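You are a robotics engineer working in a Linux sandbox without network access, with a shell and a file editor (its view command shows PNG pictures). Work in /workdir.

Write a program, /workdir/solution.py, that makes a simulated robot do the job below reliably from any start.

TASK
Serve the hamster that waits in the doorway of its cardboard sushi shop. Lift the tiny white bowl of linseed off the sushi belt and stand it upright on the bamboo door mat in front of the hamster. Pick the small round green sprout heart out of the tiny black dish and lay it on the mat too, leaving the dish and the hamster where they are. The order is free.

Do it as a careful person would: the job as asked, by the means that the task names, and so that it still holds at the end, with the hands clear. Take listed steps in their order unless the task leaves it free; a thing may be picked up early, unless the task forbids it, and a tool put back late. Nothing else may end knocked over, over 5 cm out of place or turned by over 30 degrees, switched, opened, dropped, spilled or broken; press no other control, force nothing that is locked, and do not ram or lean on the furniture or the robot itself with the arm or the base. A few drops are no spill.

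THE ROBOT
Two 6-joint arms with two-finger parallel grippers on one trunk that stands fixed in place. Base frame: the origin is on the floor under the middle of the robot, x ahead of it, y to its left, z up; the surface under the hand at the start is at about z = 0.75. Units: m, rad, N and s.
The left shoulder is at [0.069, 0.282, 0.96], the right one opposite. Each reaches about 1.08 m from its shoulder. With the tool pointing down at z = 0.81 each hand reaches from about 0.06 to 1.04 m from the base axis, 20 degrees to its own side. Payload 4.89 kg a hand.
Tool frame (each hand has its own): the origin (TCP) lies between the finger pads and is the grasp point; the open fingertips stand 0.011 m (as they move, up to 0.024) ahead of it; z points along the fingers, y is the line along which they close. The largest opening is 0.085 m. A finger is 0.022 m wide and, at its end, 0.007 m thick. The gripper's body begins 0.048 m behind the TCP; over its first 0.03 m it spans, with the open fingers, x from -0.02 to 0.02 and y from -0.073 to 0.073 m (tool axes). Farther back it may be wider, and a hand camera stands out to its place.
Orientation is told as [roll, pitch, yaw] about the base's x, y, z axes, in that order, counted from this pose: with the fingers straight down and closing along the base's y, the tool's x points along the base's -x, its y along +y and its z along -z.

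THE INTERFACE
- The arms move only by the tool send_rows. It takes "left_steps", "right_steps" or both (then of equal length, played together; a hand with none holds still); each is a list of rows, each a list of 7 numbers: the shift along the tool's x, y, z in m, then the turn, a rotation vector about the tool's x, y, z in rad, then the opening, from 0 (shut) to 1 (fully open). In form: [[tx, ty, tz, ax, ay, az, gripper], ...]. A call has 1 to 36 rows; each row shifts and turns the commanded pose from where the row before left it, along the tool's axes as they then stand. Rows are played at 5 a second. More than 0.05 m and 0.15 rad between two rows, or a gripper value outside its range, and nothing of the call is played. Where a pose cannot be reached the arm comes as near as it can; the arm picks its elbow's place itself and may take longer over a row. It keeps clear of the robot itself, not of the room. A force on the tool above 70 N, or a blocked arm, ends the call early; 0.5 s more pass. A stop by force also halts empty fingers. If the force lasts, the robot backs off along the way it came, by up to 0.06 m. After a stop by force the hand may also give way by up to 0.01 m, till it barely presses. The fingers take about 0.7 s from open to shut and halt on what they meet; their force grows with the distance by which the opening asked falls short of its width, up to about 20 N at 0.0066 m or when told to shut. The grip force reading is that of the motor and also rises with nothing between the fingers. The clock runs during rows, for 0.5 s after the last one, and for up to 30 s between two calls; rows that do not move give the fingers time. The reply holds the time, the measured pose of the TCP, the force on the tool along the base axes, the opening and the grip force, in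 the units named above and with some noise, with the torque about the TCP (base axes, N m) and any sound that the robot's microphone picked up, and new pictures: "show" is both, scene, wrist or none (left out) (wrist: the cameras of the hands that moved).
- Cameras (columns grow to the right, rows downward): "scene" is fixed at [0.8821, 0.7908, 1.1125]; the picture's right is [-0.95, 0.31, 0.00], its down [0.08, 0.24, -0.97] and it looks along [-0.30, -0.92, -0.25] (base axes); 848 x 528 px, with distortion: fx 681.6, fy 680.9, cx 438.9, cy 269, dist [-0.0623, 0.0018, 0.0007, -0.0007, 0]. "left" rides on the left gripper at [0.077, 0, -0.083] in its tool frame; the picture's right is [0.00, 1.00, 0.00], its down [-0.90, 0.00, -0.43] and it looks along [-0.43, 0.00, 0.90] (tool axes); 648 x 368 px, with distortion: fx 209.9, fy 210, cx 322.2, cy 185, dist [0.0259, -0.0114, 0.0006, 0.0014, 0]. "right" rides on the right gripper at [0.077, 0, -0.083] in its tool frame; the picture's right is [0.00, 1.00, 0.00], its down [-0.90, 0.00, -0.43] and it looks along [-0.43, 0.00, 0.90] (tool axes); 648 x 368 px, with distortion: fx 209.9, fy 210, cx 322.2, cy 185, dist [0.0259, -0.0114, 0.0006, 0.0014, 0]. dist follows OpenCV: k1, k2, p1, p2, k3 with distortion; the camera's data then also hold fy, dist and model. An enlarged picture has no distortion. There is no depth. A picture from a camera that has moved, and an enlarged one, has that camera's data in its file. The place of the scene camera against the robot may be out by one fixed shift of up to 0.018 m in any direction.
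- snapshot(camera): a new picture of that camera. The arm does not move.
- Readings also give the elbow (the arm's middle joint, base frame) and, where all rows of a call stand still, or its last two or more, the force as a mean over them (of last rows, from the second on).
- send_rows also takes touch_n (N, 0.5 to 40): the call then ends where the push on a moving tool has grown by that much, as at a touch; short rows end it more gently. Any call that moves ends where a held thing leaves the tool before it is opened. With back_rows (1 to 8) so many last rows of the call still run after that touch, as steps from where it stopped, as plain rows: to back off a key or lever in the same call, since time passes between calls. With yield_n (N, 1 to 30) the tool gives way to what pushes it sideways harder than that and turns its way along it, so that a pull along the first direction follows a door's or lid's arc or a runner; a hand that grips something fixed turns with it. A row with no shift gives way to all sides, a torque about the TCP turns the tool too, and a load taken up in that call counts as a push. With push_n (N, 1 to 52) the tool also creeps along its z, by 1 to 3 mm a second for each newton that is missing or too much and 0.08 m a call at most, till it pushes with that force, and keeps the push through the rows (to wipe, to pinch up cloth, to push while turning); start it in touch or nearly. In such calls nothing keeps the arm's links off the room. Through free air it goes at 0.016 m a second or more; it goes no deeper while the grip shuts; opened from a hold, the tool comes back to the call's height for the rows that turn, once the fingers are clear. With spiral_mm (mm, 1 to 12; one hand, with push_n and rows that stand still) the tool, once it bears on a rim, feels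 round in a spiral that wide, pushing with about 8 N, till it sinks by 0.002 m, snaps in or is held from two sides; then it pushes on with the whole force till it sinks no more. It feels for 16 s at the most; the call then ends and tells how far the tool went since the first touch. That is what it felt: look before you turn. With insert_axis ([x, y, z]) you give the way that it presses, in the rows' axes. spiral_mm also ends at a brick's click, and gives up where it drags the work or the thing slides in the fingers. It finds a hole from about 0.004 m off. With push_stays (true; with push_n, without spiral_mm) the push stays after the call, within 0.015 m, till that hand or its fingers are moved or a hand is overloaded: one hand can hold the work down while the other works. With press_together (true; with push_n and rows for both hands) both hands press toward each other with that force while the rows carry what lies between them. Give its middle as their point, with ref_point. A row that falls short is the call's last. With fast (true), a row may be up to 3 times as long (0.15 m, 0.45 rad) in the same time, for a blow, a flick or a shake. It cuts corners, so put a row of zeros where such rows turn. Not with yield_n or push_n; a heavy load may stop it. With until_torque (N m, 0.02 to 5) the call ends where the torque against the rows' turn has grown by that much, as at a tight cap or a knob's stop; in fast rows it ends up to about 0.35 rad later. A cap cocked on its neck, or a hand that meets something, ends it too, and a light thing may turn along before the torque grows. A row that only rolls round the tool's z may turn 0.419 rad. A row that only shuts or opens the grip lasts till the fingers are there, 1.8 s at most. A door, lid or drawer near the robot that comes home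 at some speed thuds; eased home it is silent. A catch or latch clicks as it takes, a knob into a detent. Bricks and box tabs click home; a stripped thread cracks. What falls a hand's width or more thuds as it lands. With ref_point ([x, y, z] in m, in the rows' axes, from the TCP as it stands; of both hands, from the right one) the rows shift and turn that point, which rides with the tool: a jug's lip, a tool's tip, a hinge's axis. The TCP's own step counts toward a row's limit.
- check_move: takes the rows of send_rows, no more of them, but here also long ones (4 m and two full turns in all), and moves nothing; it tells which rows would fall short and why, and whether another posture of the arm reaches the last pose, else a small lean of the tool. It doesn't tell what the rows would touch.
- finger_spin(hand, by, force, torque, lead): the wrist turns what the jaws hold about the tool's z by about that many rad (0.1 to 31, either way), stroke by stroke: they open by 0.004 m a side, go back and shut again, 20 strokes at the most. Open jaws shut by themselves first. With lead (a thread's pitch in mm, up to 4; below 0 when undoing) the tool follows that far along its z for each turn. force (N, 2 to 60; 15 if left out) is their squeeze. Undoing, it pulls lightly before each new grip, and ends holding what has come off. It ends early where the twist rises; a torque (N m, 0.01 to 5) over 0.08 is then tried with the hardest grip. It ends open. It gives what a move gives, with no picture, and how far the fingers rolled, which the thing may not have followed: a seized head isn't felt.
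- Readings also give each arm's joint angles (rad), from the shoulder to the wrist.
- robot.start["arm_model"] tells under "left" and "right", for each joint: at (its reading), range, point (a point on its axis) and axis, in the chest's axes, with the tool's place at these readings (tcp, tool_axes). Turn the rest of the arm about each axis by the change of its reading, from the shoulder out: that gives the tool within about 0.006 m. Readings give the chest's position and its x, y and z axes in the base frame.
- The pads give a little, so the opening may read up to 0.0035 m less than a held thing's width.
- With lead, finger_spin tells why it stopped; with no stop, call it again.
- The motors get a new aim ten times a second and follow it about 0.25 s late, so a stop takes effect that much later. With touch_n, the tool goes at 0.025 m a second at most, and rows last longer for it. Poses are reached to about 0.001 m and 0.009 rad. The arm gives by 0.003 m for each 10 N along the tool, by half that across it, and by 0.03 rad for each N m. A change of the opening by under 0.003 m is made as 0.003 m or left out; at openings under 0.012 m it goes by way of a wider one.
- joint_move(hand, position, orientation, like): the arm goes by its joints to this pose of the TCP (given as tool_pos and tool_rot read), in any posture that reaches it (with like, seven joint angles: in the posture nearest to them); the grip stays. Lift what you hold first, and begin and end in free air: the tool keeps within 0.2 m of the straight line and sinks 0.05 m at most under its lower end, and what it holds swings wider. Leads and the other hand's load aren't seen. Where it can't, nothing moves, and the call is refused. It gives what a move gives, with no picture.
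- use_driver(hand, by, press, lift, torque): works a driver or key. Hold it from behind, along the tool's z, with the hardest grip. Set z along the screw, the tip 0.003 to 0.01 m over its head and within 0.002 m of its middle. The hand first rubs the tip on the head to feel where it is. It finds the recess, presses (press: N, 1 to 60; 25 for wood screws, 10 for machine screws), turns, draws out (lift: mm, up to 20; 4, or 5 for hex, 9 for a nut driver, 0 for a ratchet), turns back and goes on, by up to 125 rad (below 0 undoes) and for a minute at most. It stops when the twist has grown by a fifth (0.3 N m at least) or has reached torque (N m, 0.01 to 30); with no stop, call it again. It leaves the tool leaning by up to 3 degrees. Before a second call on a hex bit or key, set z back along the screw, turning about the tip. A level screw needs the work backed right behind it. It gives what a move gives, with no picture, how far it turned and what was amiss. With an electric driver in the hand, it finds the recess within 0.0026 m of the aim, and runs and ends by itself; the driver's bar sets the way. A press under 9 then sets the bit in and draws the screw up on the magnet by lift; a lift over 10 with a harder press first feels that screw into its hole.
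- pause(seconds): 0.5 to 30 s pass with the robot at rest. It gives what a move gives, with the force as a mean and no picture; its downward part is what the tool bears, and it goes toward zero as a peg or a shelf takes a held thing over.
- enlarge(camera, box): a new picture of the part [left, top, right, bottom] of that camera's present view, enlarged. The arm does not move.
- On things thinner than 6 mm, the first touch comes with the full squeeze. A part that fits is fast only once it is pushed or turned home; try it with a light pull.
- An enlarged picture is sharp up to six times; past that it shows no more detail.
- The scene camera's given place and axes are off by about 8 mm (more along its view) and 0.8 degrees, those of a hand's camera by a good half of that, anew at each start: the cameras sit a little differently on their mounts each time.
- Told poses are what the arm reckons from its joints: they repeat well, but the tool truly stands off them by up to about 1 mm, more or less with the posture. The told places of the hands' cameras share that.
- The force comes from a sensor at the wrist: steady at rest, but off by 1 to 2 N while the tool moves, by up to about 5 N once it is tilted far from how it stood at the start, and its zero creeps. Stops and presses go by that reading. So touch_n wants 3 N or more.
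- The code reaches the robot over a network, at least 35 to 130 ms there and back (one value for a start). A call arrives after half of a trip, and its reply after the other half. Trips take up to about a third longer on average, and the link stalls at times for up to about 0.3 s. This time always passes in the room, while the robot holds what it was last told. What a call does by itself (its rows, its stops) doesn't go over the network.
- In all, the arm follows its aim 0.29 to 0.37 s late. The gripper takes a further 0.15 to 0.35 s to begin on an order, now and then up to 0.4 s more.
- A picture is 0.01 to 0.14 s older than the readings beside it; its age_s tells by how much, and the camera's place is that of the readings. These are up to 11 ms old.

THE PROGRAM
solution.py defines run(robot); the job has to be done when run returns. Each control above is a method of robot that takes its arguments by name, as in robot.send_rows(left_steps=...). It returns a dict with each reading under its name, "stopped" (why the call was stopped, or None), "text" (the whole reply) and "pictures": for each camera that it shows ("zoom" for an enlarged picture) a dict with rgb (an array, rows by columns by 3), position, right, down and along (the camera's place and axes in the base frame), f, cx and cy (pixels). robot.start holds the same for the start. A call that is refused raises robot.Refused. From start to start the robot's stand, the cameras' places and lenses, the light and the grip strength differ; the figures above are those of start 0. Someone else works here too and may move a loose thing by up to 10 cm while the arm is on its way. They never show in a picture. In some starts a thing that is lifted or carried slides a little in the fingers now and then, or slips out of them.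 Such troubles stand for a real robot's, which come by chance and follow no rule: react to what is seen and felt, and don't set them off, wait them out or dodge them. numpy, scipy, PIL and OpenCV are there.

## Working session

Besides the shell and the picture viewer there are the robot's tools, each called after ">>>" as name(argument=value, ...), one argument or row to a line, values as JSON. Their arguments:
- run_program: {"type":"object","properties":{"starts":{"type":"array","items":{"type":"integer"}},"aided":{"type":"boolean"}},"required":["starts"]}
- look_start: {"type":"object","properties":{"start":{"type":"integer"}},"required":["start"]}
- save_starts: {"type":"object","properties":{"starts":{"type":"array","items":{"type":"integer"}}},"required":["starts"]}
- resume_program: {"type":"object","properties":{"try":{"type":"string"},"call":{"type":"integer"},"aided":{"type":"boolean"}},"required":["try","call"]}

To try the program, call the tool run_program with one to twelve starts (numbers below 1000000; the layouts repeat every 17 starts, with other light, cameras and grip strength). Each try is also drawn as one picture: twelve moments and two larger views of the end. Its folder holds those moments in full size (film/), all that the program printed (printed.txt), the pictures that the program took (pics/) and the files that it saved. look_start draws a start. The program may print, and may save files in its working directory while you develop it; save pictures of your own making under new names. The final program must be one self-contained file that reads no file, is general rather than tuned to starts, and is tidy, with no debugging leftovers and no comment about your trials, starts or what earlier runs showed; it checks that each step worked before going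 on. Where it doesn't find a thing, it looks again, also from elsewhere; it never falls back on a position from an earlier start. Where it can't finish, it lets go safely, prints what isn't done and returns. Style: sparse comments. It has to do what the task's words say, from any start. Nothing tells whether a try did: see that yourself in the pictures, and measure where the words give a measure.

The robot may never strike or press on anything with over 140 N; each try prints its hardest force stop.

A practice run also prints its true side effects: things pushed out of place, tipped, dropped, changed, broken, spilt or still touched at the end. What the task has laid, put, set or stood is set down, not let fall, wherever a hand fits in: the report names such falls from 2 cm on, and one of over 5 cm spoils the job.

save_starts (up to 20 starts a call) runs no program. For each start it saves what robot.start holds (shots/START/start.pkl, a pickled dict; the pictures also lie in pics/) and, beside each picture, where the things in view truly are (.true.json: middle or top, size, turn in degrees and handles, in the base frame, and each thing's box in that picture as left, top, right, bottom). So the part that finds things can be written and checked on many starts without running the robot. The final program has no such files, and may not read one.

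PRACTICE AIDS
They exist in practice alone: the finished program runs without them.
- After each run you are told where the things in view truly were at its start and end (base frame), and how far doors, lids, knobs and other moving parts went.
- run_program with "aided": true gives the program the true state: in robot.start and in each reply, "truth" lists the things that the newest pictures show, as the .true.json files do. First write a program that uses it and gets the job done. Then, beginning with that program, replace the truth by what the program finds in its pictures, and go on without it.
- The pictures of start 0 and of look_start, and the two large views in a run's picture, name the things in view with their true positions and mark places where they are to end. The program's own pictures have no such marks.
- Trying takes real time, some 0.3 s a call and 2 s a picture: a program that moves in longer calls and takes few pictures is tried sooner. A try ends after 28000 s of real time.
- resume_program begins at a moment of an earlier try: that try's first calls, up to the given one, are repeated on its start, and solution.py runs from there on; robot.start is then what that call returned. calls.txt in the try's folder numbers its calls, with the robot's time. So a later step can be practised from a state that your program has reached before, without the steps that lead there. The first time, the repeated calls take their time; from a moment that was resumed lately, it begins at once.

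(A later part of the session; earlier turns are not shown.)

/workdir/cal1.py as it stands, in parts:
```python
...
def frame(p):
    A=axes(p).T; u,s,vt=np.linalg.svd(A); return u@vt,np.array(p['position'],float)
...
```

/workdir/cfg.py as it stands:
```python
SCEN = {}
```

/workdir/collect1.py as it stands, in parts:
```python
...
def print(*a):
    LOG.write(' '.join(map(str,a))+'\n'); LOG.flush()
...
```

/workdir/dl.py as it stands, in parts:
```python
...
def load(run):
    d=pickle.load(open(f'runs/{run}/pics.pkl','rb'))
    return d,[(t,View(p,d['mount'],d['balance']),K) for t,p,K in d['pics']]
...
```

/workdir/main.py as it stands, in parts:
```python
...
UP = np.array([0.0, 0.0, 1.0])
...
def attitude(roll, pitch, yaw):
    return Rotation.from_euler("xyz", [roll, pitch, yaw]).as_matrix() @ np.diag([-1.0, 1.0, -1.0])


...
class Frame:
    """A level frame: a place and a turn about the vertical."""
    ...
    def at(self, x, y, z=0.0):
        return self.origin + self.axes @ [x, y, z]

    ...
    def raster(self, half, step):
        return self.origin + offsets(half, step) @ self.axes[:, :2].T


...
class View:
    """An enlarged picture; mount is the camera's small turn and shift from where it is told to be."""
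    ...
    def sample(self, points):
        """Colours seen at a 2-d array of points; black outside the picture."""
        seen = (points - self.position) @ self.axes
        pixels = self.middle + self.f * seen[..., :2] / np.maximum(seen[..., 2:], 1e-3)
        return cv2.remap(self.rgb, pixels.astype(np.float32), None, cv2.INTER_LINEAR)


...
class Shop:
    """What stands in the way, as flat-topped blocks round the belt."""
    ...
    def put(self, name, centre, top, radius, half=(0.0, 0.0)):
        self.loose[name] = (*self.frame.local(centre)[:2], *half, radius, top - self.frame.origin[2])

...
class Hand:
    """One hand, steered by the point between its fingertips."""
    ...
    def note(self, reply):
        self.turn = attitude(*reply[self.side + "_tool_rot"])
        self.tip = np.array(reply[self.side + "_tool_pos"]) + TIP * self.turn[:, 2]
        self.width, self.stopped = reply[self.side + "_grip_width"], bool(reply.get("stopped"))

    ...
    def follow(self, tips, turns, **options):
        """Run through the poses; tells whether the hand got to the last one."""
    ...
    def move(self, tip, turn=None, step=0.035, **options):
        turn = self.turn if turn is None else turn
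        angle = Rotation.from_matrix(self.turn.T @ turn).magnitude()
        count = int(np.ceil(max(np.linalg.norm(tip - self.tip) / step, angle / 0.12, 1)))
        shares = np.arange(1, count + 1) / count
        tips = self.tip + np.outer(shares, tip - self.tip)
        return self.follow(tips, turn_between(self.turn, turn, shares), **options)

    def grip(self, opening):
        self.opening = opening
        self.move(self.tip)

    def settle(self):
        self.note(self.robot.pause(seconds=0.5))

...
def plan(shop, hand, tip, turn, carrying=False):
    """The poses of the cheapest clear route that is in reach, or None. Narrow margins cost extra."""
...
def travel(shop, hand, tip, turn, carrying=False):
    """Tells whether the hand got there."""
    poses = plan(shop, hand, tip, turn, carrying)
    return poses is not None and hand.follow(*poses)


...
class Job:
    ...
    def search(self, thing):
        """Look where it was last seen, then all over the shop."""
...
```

View /workdir/runs/020_start40/film.png

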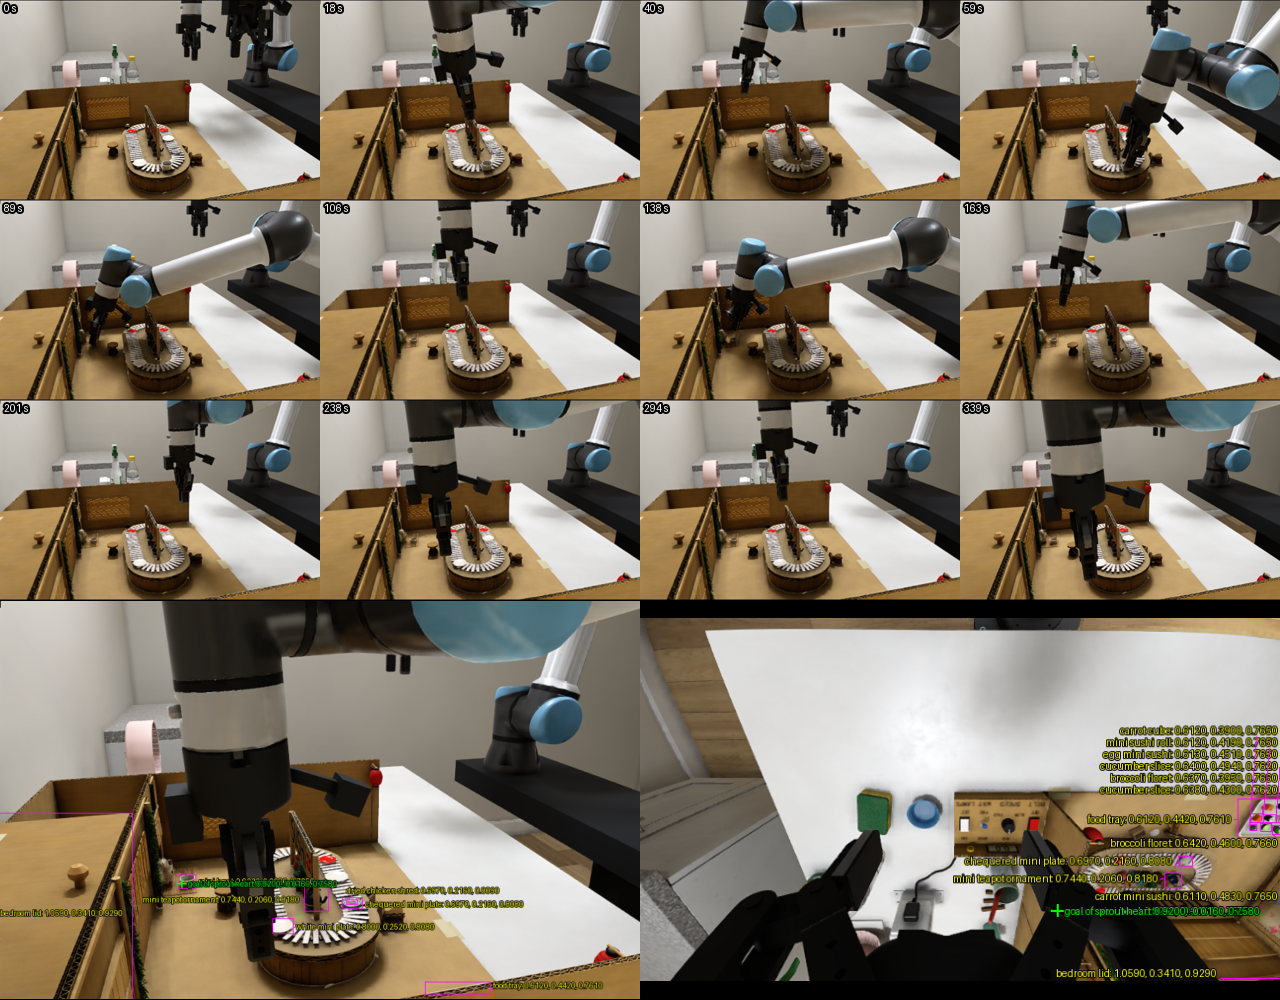

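```bash
cd /workdir; grep -n "" runs/020_start40/calls.txt | awk -F'[ :]+' '{print}' | sed -n '130,160p' | cut -c1-160; grep -l "left the tool" runs/*/log.txt; for f in $(grep -l "left the tool" runs/01[0-3]*/log.txt runs/017*/log.txt); do echo $f; grep -B2 -A3 "left the tool" $f | cut -c1-140; done
```

```text
130:130 117.1 s check_move
131:131 117.3 s check_move
132:132 119.5 s send_rows
133:133 120.6 s pause
134:134 120.8 s enlarge
135:135 122.8 s send_rows
136:136 123.9 s pause
137:137 125.5 s send_rows
138:138 126.6 s pause
139:139 128.6 s send_rows
140:140 129.7 s pause
141:141 131.4 s send_rows
142:142 131.7 s check_move
143:143 132.1 s check_move
144:144 137.9 s send_rows
145:145 139.1 s send_rows
146:146 140.8 s send_rows
147:147 140.9 s check_move
148:148 141.1 s check_move
149:149 141.2 s check_move
150:150 141.3 s check_move
151:151 141.4 s check_move
152:152 141.6 s check_move
153:153 141.7 s check_move
154:154 141.8 s check_move
155:155 142.0 s check_move
156:156 142.1 s check_move
157:157 145.4 s send_rows
158:158 146.6 s pause
159:159 146.7 s enlarge
160:160 146.8 s check_move
runs/008_start3/log.txt
runs/008_start5/log.txt
runs/011_start4/log.txt
runs/011_start7/log.txt
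runs/014_start5/log.txt
runs/020_start40/log.txt
runs/011_start4/log.txt
 138.1    rows 5 touch [806.7  59.8 839.2] F [0.5, -0.5, 0.7] w 0.0228 0.0  
 139.6    rows 4 touch [806.4  60.  831.5] F [0.2, 0.3, 0.6] w 0.0228 0.1  
 144.0    rows 5  [806.8  60.  844.7] F [-0.3, 0.1, -0.5] w 0.0052 0.0 stopped in row 5 (left hand): the held thing left the tool; the comma
 147.0 pick the sprout heart False offset [-0.4 -0.3 -1.1] cpu0.5
 152.4 fit    sprout heart 3 q0.79 [806.4  60.6 815.4] err [ 0.4 -0.4  7.4] cpu0.1
 152.4 sight the sprout heart False [808.1  59.6 809.2] err [ 2.1 -1.4  1.2] served False dish True cpu0.3
runs/011_start7/log.txt
 180.2 pick the sprout heart True offset [ 0.5  0.1 -1.9] cpu0.4
 180.2 seat_pose (array([918.8,  24.7, 762.6]), [-0.0, -0.33, -0.24]) cpu0.7
 184.4    rows 12  [911.1  26.9 807.3] F [-0.2, 0.2, -0.6] w 0.0064 0.0 stopped in row 12 (left hand): the held thing left the tool; the com
 184.4 travel False (array([918.8,  24.7, 784.6]), [-0.0, -0.33, -0.24]) cpu0.1
 185.6    TRUTH sprout heart [947.   2. 764.] moved [5. 2. 0.] tilt 78
 187.3 place the sprout heart False [917.8  25.4 764.2] err [-29.2  23.4   0.2] cpu0.8
```

```bash
cd /workdir && cat > slip_test.py <<'E'

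np.set_printoptions(precision=1, suppress=True, linewidth=200)
def _tr(rep, name='sprout heart'):
    for t in rep.get('truth', []):
        if t['name'] == name: return np.array(t['centre']) * 1e3, t.get('tilt')
def run(robot):
    h = Hand(robot, 'left'); h.opening = 0.023
    shop = Shop(Frame(BELT[0], BELT[1])); shop.put('dish', np.array([.808, .009, .809]), .8055, .014)
    for w in GRIPS:
        h.grip(w); r = robot.pause(seconds=0.5); h.note(r); print('grip', w, r['left_grip_width'], r['left_gripper_force'])
    h.move(h.tip + 0.016 * UP, step=0.004)
    r = robot.snapshot(camera='left'); print('lifted', h.tip * 1e3, _tr(r), h.width)
    ok = travel(shop, h, np.array([.9163, -.0436, .7844]), attitude(0, -0.33, -0.65), True)
    print('travel', ok, h.tip * 1e3, h.width)
    for k in range(6):
        r = robot.snapshot(camera='left'); print(r.get('time_s'), _tr(r))
    for k in range(3):
        r = robot.pause(seconds=0.5); t = r['time_s']; r = robot.snapshot(camera='scene'); print(t, _tr(r))
E
python - <<'E'
import pickle
d=pickle.load(open('runs/020_start40/pics.pkl','rb')); print(d['belt'],d['mat'])
open('cfg.py','w').write(f"\nBELT = ({d['belt'][0].tolist()}, {float(d['belt'][1])})\nGRIPS = [0.006]\n")
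E
cat main.py cfg.py slip_test.py > solution.py
```

```text
(array([0.751     , 0.152     , 0.80555618]), np.float64(0.0)) (array([ 0.934     , -0.017     ,  0.75755618]), np.float64(-0.02500000000000005))
```

>>> resume_program(
  try="020_start40",
  call=138,
  aided=true,
)

```text
start 40: the program ran to its end; ended at 142 s after 18 calls; force stops 0; side effects: none; picture: runs/021_start40/film.png
truly, at the start (base frame, m): mini bowl middle [0.739, 0.288, 0.813], turned -90.0 degrees; bamboo door mat top [0.92, -0.016, 0.758], turned -90.0 degrees; sprout heart middle [0.808, 0.009, 0.809], turned -90.0 degrees; belt switch middle [0.612, -0.132, 0.798], turned to -11.0 degrees (shut -11.0, open 11.0); speed dial middle [0.612, -0.187, 0.802], turned to 0.0 degrees (shut -120.0, open 120.0); direction lever middle [0.604, -0.24, 0.814], turned to -24.0 degrees (shut -24.0, open 24.0); lap reset button middle [0.664, -0.266, 0.814], slid to -0.0 (shut 0.0, open 0.002); lantern switch middle [0.612, -0.28, 0.798], turned to -11.0 degrees (shut -11.0, open 11.0); dried chicken shred middle [0.697, 0.216, 0.809], turned -42.0 degrees; chequered mini plate middle [0.697, 0.216, 0.808], turned -70.0 degrees; dusting brush middle [0.78, -0.198, 0.831], turned -91.0 degrees; red mini plate middle [0.697, 0.071, 0.808], turned -82.0 degrees; carrot cube middle [0.584, 0.397, 0.765], turned -93.0 degrees; carrot cube middle [0.612, 0.39, 0.765], turned -109.0 degrees; broccoli floret middle [0.637, 0.395, 0.766], turned -98.0 degrees; cardboard mini stool middle [0.636, 0.204, 0.77], turned -88.0 degrees
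truly, at the end (base frame, m): mini bowl middle [0.922, 0.008, 0.765], turned -96.0 degrees; bamboo door mat top [0.92, -0.016, 0.758], turned -90.0 degrees; sprout heart middle [0.935, -0.052, 0.764], turned -89.0 degrees; bamboo door mat middle [0.936, -0.016, 0.757], turned -90.0 degrees; bamboo blind middle [0.962, -0.011, 0.845], turned to -0.0 degrees (shut 0.0, open 185.0); hamster figure middle [0.984, -0.001, 0.779], turned -90.0 degrees; black mini dish middle [0.808, 0.01, 0.804], turned -90.0 degrees; red mini plate middle [0.796, 0.055, 0.808], turned -84.0 degrees; cardboard mini stool middle [0.862, 0.098, 0.773], turned -65.0 degrees; chew stick middle [0.897, -0.184, 0.755], turned -88.0 degrees; chew stick middle [0.865, -0.18, 0.755], turned -96.0 degrees; chew stick middle [0.929, -0.188, 0.755], turned -80.0 degrees; sand bath tin middle [1.068, 0.055, 0.773], turned -90.0 degrees; sand cup middle [1.02, -0.19, 0.79], turned -90.0 degrees; brush pot middle [0.78, -0.18, 0.793], turned -90.0 degrees; dusting brush middle [0.78, -0.198, 0.831], turned -91.0 degrees
truly, parts that move: belt switch turns from -11 (shut) to 11 (open) degrees: -11 at the start, -11 to -11 on the way, -11 at the end; speed dial turns from -120 (shut) to 120 (open) degrees: 0 at the start, 0 to 0 on the way, 0 at the end; direction lever turns from -24 (shut) to 24 (open) degrees: -24 at the start, -24 to -24 on the way, -24 at the end; lap reset button slides from 0 (shut) to 2 (open) mm: -0 at the start, -0 to -0 on the way, -0 at the end; lantern switch turns from -11 (shut) to 11 (open) degrees: -11 at the start, -11 to -11 on the way, -11 at the end; bamboo blind turns from 0 (shut) to 185 (open) degrees: -0 at the start, -0 to -0 on the way, -0 at the end
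grip 0.006 0.0108 22.1
lifted [807.7   8.6 823.3] (array([808.,   9., 825.]), 2) 0.0108
travel False [916.1 -43.9 784.2] 0.004
None (array([935., -52., 764.]), 0)
None (array([935., -52., 764.]), 0)
None (array([935., -52., 764.]), 0)
None (array([935., -52., 764.]), 0)
None (array([935., -52., 764.]), 0)
None (array([935., -52., 764.]), 0)
139.6 (array([935., -52., 764.]), 0)
140.9 (array([935., -52., 764.]), 0)
142.2 (array([935., -52., 764.]), 0)
```

```bash
cd /workdir && sed -i 's/GRIPS = .*/GRIPS = [0.0114]/' cfg.py && sed -i 's/range(6)/range(1)/; s/range(3)/range(1)/' slip_test.py && cat main.py cfg.py slip_test.py > solution.py
```

```text
(no output)
```

>>> resume_program(
  try="020_start40",
  call=138,
  aided=true,
)

```text
start 40: the program ran to its end; ended at 139 s after 9 calls; force stops 0; side effects: none; picture: runs/022_start40/film.png
truly, at the start (base frame, m): mini bowl middle [0.739, 0.288, 0.813], turned -90.0 degrees; bamboo door mat top [0.92, -0.016, 0.758], turned -90.0 degrees; sprout heart middle [0.808, 0.009, 0.809], turned -90.0 degrees; belt switch middle [0.612, -0.132, 0.798], turned to -11.0 degrees (shut -11.0, open 11.0); speed dial middle [0.612, -0.187, 0.802], turned to 0.0 degrees (shut -120.0, open 120.0); direction lever middle [0.604, -0.24, 0.814], turned to -24.0 degrees (shut -24.0, open 24.0); lap reset button middle [0.664, -0.266, 0.814], slid to -0.0 (shut 0.0, open 0.002); lantern switch middle [0.612, -0.28, 0.798], turned to -11.0 degrees (shut -11.0, open 11.0); dried chicken shred middle [0.697, 0.216, 0.809], turned -42.0 degrees; chequered mini plate middle [0.697, 0.216, 0.808], turned -70.0 degrees; dusting brush middle [0.78, -0.198, 0.831], turned -91.0 degrees; red mini plate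 middle [0.697, 0.071, 0.808], turned -82.0 degrees; carrot cube middle [0.584, 0.397, 0.765], turned -93.0 degrees; carrot cube middle [0.612, 0.39, 0.765], turned -109.0 degrees; broccoli floret middle [0.637, 0.395, 0.766], turned -98.0 degrees; cardboard mini stool middle [0.636, 0.204, 0.77], turned -88.0 degrees
truly, at the end (base frame, m): mini bowl middle [0.922, 0.008, 0.765], turned -96.0 degrees; bamboo door mat top [0.92, -0.016, 0.758], turned -90.0 degrees; sprout heart middle [0.808, 0.009, 0.809], turned -90.0 degrees; bamboo door mat middle [0.936, -0.016, 0.757], turned -90.0 degrees; bamboo blind middle [0.962, -0.011, 0.845], turned to -0.0 degrees (shut 0.0, open 185.0); hamster figure middle [0.984, -0.001, 0.779], turned -90.0 degrees; black mini dish middle [0.808, 0.01, 0.804], turned -90.0 degrees; red mini plate middle [0.796, 0.055, 0.808], turned -84.0 degrees; cardboard mini stool middle [0.862, 0.098, 0.773], turned -65.0 degrees; chew stick middle [0.897, -0.184, 0.755], turned -88.0 degrees; chew stick middle [0.865, -0.18, 0.755], turned -96.0 degrees; chew stick middle [0.929, -0.188, 0.755], turned -80.0 degrees; sand bath tin middle [1.068, 0.055, 0.773], turned -90.0 degrees; sand cup middle [1.02, -0.19, 0.79], turned -90.0 degrees; brush pot middle [0.78, -0.18, 0.793], turned -90.0 degrees; dusting brush middle [0.78, -0.198, 0.831], turned -91.0 degrees
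truly, parts that move: belt switch turns from -11 (shut) to 11 (open) degrees: -11 at the start, -11 to -11 on the way, -11 at the end; speed dial turns from -120 (shut) to 120 (open) degrees: 0 at the start, 0 to 0 on the way, 0 at the end; direction lever turns from -24 (shut) to 24 (open) degrees: -24 at the start, -24 to -24 on the way, -24 at the end; lap reset button slides from 0 (shut) to 2 (open) mm: -0 at the start, -0 to -0 on the way, -0 at the end; lantern switch turns from -11 (shut) to 11 (open) degrees: -11 at the start, -11 to -11 on the way, -11 at the end; bamboo blind turns from 0 (shut) to 185 (open) degrees: -0 at the start, -0 to -0 on the way, -0 at the end
grip 0.0114 0.0115 0.0
lifted [807.6   8.7 822.9] (array([808.,   9., 809.]), 0) 0.0115
travel True [915.9 -43.9 784.5] 0.0115
None None
138.5 (array([808.,   9., 809.]), 0)
```

```bash
cd /workdir && sed -i 's/GRIPS = .*/GRIPS = [0.0102]/' cfg.py && cat main.py cfg.py slip_test.py > solution.py
```

```text
(no output)
```

>>> resume_program(
  try="020_start40",
  call=138,
  aided=true,
)

```text
start 40: the program ran to its end; ended at 136 s after 9 calls; force stops 0; side effects: sprout was dropped, not set down; picture: runs/023_start40/film.png
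truly, at the start (base frame, m): mini bowl middle [0.739, 0.288, 0.813], turned -90.0 degrees; bamboo door mat top [0.92, -0.016, 0.758], turned -90.0 degrees; sprout heart middle [0.808, 0.009, 0.809], turned -90.0 degrees; belt switch middle [0.612, -0.132, 0.798], turned to -11.0 degrees (shut -11.0, open 11.0); speed dial middle [0.612, -0.187, 0.802], turned to 0.0 degrees (shut -120.0, open 120.0); direction lever middle [0.604, -0.24, 0.814], turned to -24.0 degrees (shut -24.0, open 24.0); lap reset button middle [0.664, -0.266, 0.814], slid to -0.0 (shut 0.0, open 0.002); lantern switch middle [0.612, -0.28, 0.798], turned to -11.0 degrees (shut -11.0, open 11.0); dried chicken shred middle [0.697, 0.216, 0.809], turned -42.0 degrees; chequered mini plate middle [0.697, 0.216, 0.808], turned -70.0 degrees; dusting brush middle [0.78, -0.198, 0.831], turned -91.0 degrees; red mini plate middle [0.697, 0.071, 0.808], turned -82.0 degrees; carrot cube middle [0.584, 0.397, 0.765], turned -93.0 degrees; carrot cube middle [0.612, 0.39, 0.765], turned -109.0 degrees; broccoli floret middle [0.637, 0.395, 0.766], turned -98.0 degrees; cardboard mini stool middle [0.636, 0.204, 0.77], turned -88.0 degrees
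truly, at the end (base frame, m): mini bowl middle [0.922, 0.008, 0.765], turned -96.0 degrees; bamboo door mat top [0.92, -0.016, 0.758], turned -90.0 degrees; sprout heart middle [0.881, -0.055, 0.762], turned -2.0 degrees; black mini dish middle [0.808, 0.01, 0.804], turned -90.0 degrees; bamboo blind middle [0.962, -0.011, 0.845], turned to -0.0 degrees (shut 0.0, open 185.0); bamboo door mat middle [0.936, -0.016, 0.757], turned -90.0 degrees; red mini plate middle [0.796, 0.055, 0.808], turned -84.0 degrees; hamster figure middle [0.984, -0.001, 0.779], turned -90.0 degrees; cardboard mini stool middle [0.862, 0.098, 0.773], turned -65.0 degrees; mini gourd ornament middle [0.745, 0.09, 0.819], turned -90.0 degrees; chew stick middle [0.865, -0.18, 0.755], turned -96.0 degrees; chew stick middle [0.897, -0.184, 0.755], turned -88.0 degrees; chew stick middle [0.929, -0.188, 0.755], turned -80.0 degrees; brush pot middle [0.78, -0.18, 0.793], turned -90.0 degrees; dusting brush middle [0.78, -0.198, 0.831], turned -91.0 degrees; mini pagoda ornament middle [0.744, 0.119, 0.82], turned -95.0 degrees
truly, parts that move: belt switch turns from -11 (shut) to 11 (open) degrees: -11 at the start, -11 to -11 on the way, -11 at the end; speed dial turns from -120 (shut) to 120 (open) degrees: 0 at the start, 0 to 0 on the way, 0 at the end; direction lever turns from -24 (shut) to 24 (open) degrees: -24 at the start, -24 to -24 on the way, -24 at the end; lap reset button slides from 0 (shut) to 2 (open) mm: -0 at the start, -0 to -0 on the way, -0 at the end; lantern switch turns from -11 (shut) to 11 (open) degrees: -11 at the start, -11 to -11 on the way, -11 at the end; bamboo blind turns from 0 (shut) to 185 (open) degrees: -0 at the start, -0 to -0 on the way, -0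 at the end
grip 0.0102 0.0112 4.8
lifted [807.5   8.7 823.2] (array([808.,   9., 825.]), 1) 0.0112
travel False [879.6 -26.8 806.2] 0.0097
None (array([881., -55., 762.]), 75)
136.1 (array([881., -55., 762.]), 75)
```

```bash
cd /workdir; python - <<'E'
import glob,re
for r in sorted(glob.glob('runs/017_*')+glob.glob('runs/020_*')+glob.glob('runs/019_*'),key=lambda r:int(r.split('start')[1])):
    L=open(r+'/log.txt').read().splitlines()
    out=[]
    for i,l in enumerate(L):
        m=re.search(r'place the (\w+).* True .*err \[(.*?)\]',l)
        if m:
            ws=[re.search(r' w (\S+) ',x)[1][3:] for x in L[max(0,i-9):i] if ' w ' in x and float(re.search(r' w \S+ (\S+)',x)[1])>5]
            st=any('force on the tool' in x for x in L[i-5:i])
            out.append(f"{m[1][0]} ez {m[2].split()[-1]:>5} {'T' if st else '-'} w {' '.join(ws[-4:])}")
    print(r[-2:],' | '.join(out))
E
```

```text
24 b ez  -0.3 - w 243 243 243 243 | s ez  -0.4 - w 123 123 123 116
25 b ez  -0.8 - w 252 252 252 252 | s ez   0.9 - w 112 112 112 108
26 b ez   0.8 - w 253 253 253 253 | s ez   1.5 T w 108 108 108 108
27 b ez   0.4 - w 251 251 251 251 | s ez   1.3 - w 11 11 11 11
28 b ez   0.4 - w 244 244 244 244 | s ez   0.4 - w 108 108 108 108
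29 b ez   0.4 - w 252 244 244 244 | s ez   1.9 - w 107 107 107 107
30 b ez   0.8 - w 252 252 252 252 | s ez   2.1 - w 109 109 109 109
31 b ez  -0.5 - w 251 251 251 251 | s ez   0.7 - w 11 11 11 11
32 b ez    1. - w 249 249 249 249 | s ez   2.1 - w 112 112 112 112
33 b ez  -0.2 - w 254 254 254 254 | s ez   0.5 - w 117 117 117 117
34 b ez   0.2 - w 252 252 252 252 | s ez   1.3 T w 112 112 112 112
35 b ez   0.9 T w 247 247 247 247 | s ez   1.9 T w 11 11 11 11
36 b ez  -0.1 - w 252 252 252 252 | s ez   1.3 T w 112 112 109 109
37 b ez   0.4 - w 252 252 252 252 | s ez   3.3 T w 103 096 096 096
38 b ez   0.5 T w 248 248 248 248 | s ez   0.9 - w 108 108 108 108
39 b ez  -0.5 - w 248 248 248 248 | s ez   0.9 - w 108 108 108 108
40 b ez  -0.7 - w 252 252 252 252
41 b ez   0.1 - w 252 252 252 252 | s ez   1.2 - w 112 109 109 109
42 b ez  -0.7 - w 245 245 245 245 | s ez   0.7 T w 112 112 112 112
43 b ez   0.1 - w 252 252 252 252 | s ez   1.6 T w 105 105 105 101
44 b ez  -1.1 - w 252 252 252 252 | s ez   0.3 - w 108 108 108 108
45 b ez   1.6 - w 249 249 249 249 | s ez   2.9 - w 104 099 099 099
46 b ez  -0.2 T w 252 252 252 252 | s ez   1.1 - w 107 107 107 107
47 b ez  -0.7 - w 239 239 239 239 | s ez   1.4 - w 111 111 111 111
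48 b ez  -0.2 - w 252 252 252 252 | s ez   0.6 - w 104 104 104 104
```

```bash
cd /workdir && cat > slip_test.py <<'E'

np.set_printoptions(precision=1, suppress=True, linewidth=200)
def _tr(rep, name='sprout heart'):
    for t in rep.get('truth', []):
        if t['name'] == name: return np.array(t['centre']) * 1e3, t.get('tilt')
def run(robot):
    h = Hand(robot, 'left'); h.opening = 0.023
    shop = Shop(Frame(BELT[0], BELT[1])); shop.put('dish', np.array([.808, .009, .809]), .8055, .014)
    def say(what):
        r = robot.snapshot(camera='left'); t = _tr(r)
        print(what, h.tip * 1e3, t, None if t is None else h.turn.T @ (t[0] - h.tip * 1e3), h.width, h.stopped)
    h.grip(0.006); h.settle()
    h.move(h.tip + 0.012 * UP, step=0.004); say('lifted')
    spot = shop.frame.at(0.018, -0.134, 0.0048)
    h.move(np.r_[spot[:2], h.tip[2]], step=0.008); say('over')
    h.move(spot - 0.001 * UP, step=0.002, touch_n=4); say('down')
    h.grip(0.017); say('open')
    h.move(spot - 0.0038 * UP, step=0.002, touch_n=4); say('lower')
    h.grip(0.006); h.settle(); say('regrip')
    h.move(h.tip + 0.016 * UP, step=0.004); say('lifted')
    tips, turns = plan(shop, h, np.array([.9163, -.0436, .7814]), attitude(0, -0.33, -0.65), True)
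    for k in range(0, len(tips), 6):
        h.follow(tips[k:k + 6], turns[k:k + 6]); say('carry')
    for k in range(2):
        h.move(h.tip - 0.007 * UP, step=.003); say('lower')
E
cat main.py cfg.py slip_test.py > solution.py
```

```text
(no output)
```

>>> resume_program(
  try="020_start40",
  call=138,
  aided=true,
)

```text
start 40: the program ran to its end; ended at 157 s after 32 calls; force stops 0; side effects: sprout is still touched; picture: runs/024_start40/film.png
truly, at the start (base frame, m): mini bowl middle [0.739, 0.288, 0.813], turned -90.0 degrees; bamboo door mat top [0.92, -0.016, 0.758], turned -90.0 degrees; sprout heart middle [0.808, 0.009, 0.809], turned -90.0 degrees; belt switch middle [0.612, -0.132, 0.798], turned to -11.0 degrees (shut -11.0, open 11.0); speed dial middle [0.612, -0.187, 0.802], turned to 0.0 degrees (shut -120.0, open 120.0); direction lever middle [0.604, -0.24, 0.814], turned to -24.0 degrees (shut -24.0, open 24.0); lap reset button middle [0.664, -0.266, 0.814], slid to -0.0 (shut 0.0, open 0.002); lantern switch middle [0.612, -0.28, 0.798], turned to -11.0 degrees (shut -11.0, open 11.0); dried chicken shred middle [0.697, 0.216, 0.809], turned -42.0 degrees; chequered mini plate middle [0.697, 0.216, 0.808], turned -70.0 degrees; dusting brush middle [0.78, -0.198, 0.831], turned -91.0 degrees; red mini plate middle [0.697, 0.071, 0.808], turned -82.0 degrees; carrot cube middle [0.584, 0.397, 0.765], turned -93.0 degrees; carrot cube middle [0.612, 0.39, 0.765], turned -109.0 degrees; broccoli floret middle [0.637, 0.395, 0.766], turned -98.0 degrees; cardboard mini stool middle [0.636, 0.204, 0.77], turned -88.0 degrees
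truly, at the end (base frame, m): mini bowl middle [0.922, 0.008, 0.765], turned -96.0 degrees; bamboo door mat top [0.92, -0.016, 0.758], turned -90.0 degrees; sprout heart middle [0.916, -0.043, 0.774], turned -121.0 degrees; bamboo door mat middle [0.936, -0.016, 0.757], turned -90.0 degrees; bamboo blind middle [0.962, -0.011, 0.845], turned to -0.0 degrees (shut 0.0, open 185.0); hamster figure middle [0.984, -0.001, 0.779], turned -90.0 degrees; black mini dish middle [0.808, 0.01, 0.804], turned -90.0 degrees; cardboard mini stool middle [0.862, 0.098, 0.773], turned -65.0 degrees; red mini plate middle [0.796, 0.055, 0.808], turned -84.0 degrees; chew stick middle [0.897, -0.184, 0.755], turned -88.0 degrees; chew stick middle [0.865, -0.18, 0.755], turned -96.0 degrees; chew stick middle [0.929, -0.188, 0.755], turned -80.0 degrees; sand bath tin middle [1.068, 0.055, 0.773], turned -90.0 degrees; sand cup middle [1.02, -0.19, 0.79], turned -90.0 degrees; brush pot middle [0.78, -0.18, 0.793], turned -90.0 degrees; dusting brush middle [0.78, -0.198, 0.831], turned -91.0 degrees
truly, parts that move: belt switch turns from -11 (shut) to 11 (open) degrees: -11 at the start, -11 to -11 on the way, -11 at the end; speed dial turns from -120 (shut) to 120 (open) degrees: 0 at the start, 0 to 0 on the way, 0 at the end; direction lever turns from -24 (shut) to 24 (open) degrees: -24 at the start, -24 to -24 on the way, -24 at the end; lap reset button slides from 0 (shut) to 2 (open) mm: -0 at the start, -0 to -0 on the way, -0 at the end; lantern switch turns from -11 (shut) to 11 (open) degrees: -11 at the start, -11 to -11 on the way, -11 at the end; bamboo blind turns from 0 (shut) to 185 (open) degrees: -0 at the start, -0 to -0 on the way, -0 at the end
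lifted [807.8   8.6 819.1] (array([808.,   9., 821.]), 2) [-0.3  0.4 -1.8] 0.0108 False
over [768.7  18.1 818.7] (array([769.,  19., 820.]), 2) [-0.2  1.  -1.3] 0.0108 False
down [769.9  18.  811.2] (array([770.,  18., 812.]), 2) [-0.2  0.  -0.8] 0.0108 False
open [769.8  18.  809.8] (array([770.,  18., 812.]), 0) [-0.3  0.  -2.2] 0.0169 False
lower [768.8  18.1 806.7] (array([770.,  18., 812.]), 0) [-1.5  0.1 -5.2] 0.0169 False
regrip [768.7  18.1 806. ] (array([770.,  19., 813.]), 1) [-1.6  1.1 -6.9] 0.0112 False
lifted [768.7  18.1 822.2] (array([770.,  19., 828.]), 1) [-1.5  1.1 -5.7] 0.0112 False
carry [824.5  -4.7 827.4] (array([825.,  -4., 834.]), 6) [-1.2  0.7 -6.5] 0.0112 False
carry [863.2 -21.9 811.2] (array([863., -21., 818.]), 10) [-1.   0.5 -6.8] 0.0112 False
carry [885.4 -30.3 796.2] (array([886., -29., 803.]), 12) [-1.6  1.4 -6.6] 0.0112 False
carry [902.6 -38.2 782.4] (array([903., -37., 789.]), 15) [-1.7  1.1 -6.4] 0.0112 False
carry [916.5 -43.6 780.7] (array([916., -43., 787.]), 15) [-1.3  0.2 -6.2] 0.0112 False
lower [916.6 -43.9 774.4] (array([916., -43., 781.]), 15) [-1.2  0.4 -6.6] 0.0112 False
lower [916.7 -44.  767.2] (array([916., -43., 774.]), 15) [-1.1  0.4 -6.8] 0.0112 False
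```

```bash
cd /workdir
cat dl.py; cat > ortho_belt.py <<'E'
import sys, pickle, numpy as np, cv2
from main import *
rows=[]
for r in sys.argv[1:]:
    d=pickle.load(open(f'runs/{r}/pics.pkl','rb')); belt=Frame(*d['belt'])
    views=[View(p,d['mount'],d['balance']) for t,p,k in d['pics'][1:8]]
    pts=belt.raster((0.09,0.18),0.0006)
    ims=np.array([v.sample(pts) for v in views]); ims[ims.sum(-1)==0]=np.nan
    rows.append(np.nan_to_num(np.nanmedian(ims,0)))
im=np.vstack([np.hstack(rows[i:i+2]) for i in range(0,len(rows),2)])
cv2.imwrite('ob.png',np.clip(im,0,255).astype(np.uint8)[...,::-1])
E
python ortho_belt.py 020_start40 020_start39 020_start46 017_start27 2>/dev/null
```

```text
import pickle,glob
from main import *
from PIL import Image
np.set_printoptions(precision=1,suppress=True,linewidth=200)
def load(run):
    d=pickle.load(open(f'runs/{run}/pics.pkl','rb'))
    return d,[(t,View(p,d['mount'],d['balance']),K) for t,p,K in d['pics']]
def facing(view,c,half,step):
    s=unit(c-view.position); a=unit(np.cross(s,view.axes[:,0])); return view.sample(c+offsets(half,step)@np.array([a,np.cross(a,s)]))
def inview(v,c,m=30):
    s=(c-v.position)@v.axes; p=v.middle+v.f*s[:2]/s[2]; return m<p[0]<648-m and m<p[1]<372-m
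def save(rows,name='view/a.png'):
    w=max(sum(i.shape[1] for i in r) for r in rows)
    Image.fromarray(np.clip(np.vstack([np.pad(np.hstack(r),((0,0),(0,w-sum(i.shape[1] for i in r)),(0,0))) for r in rows]),0,255).astype(np.uint8)).save(name)
```

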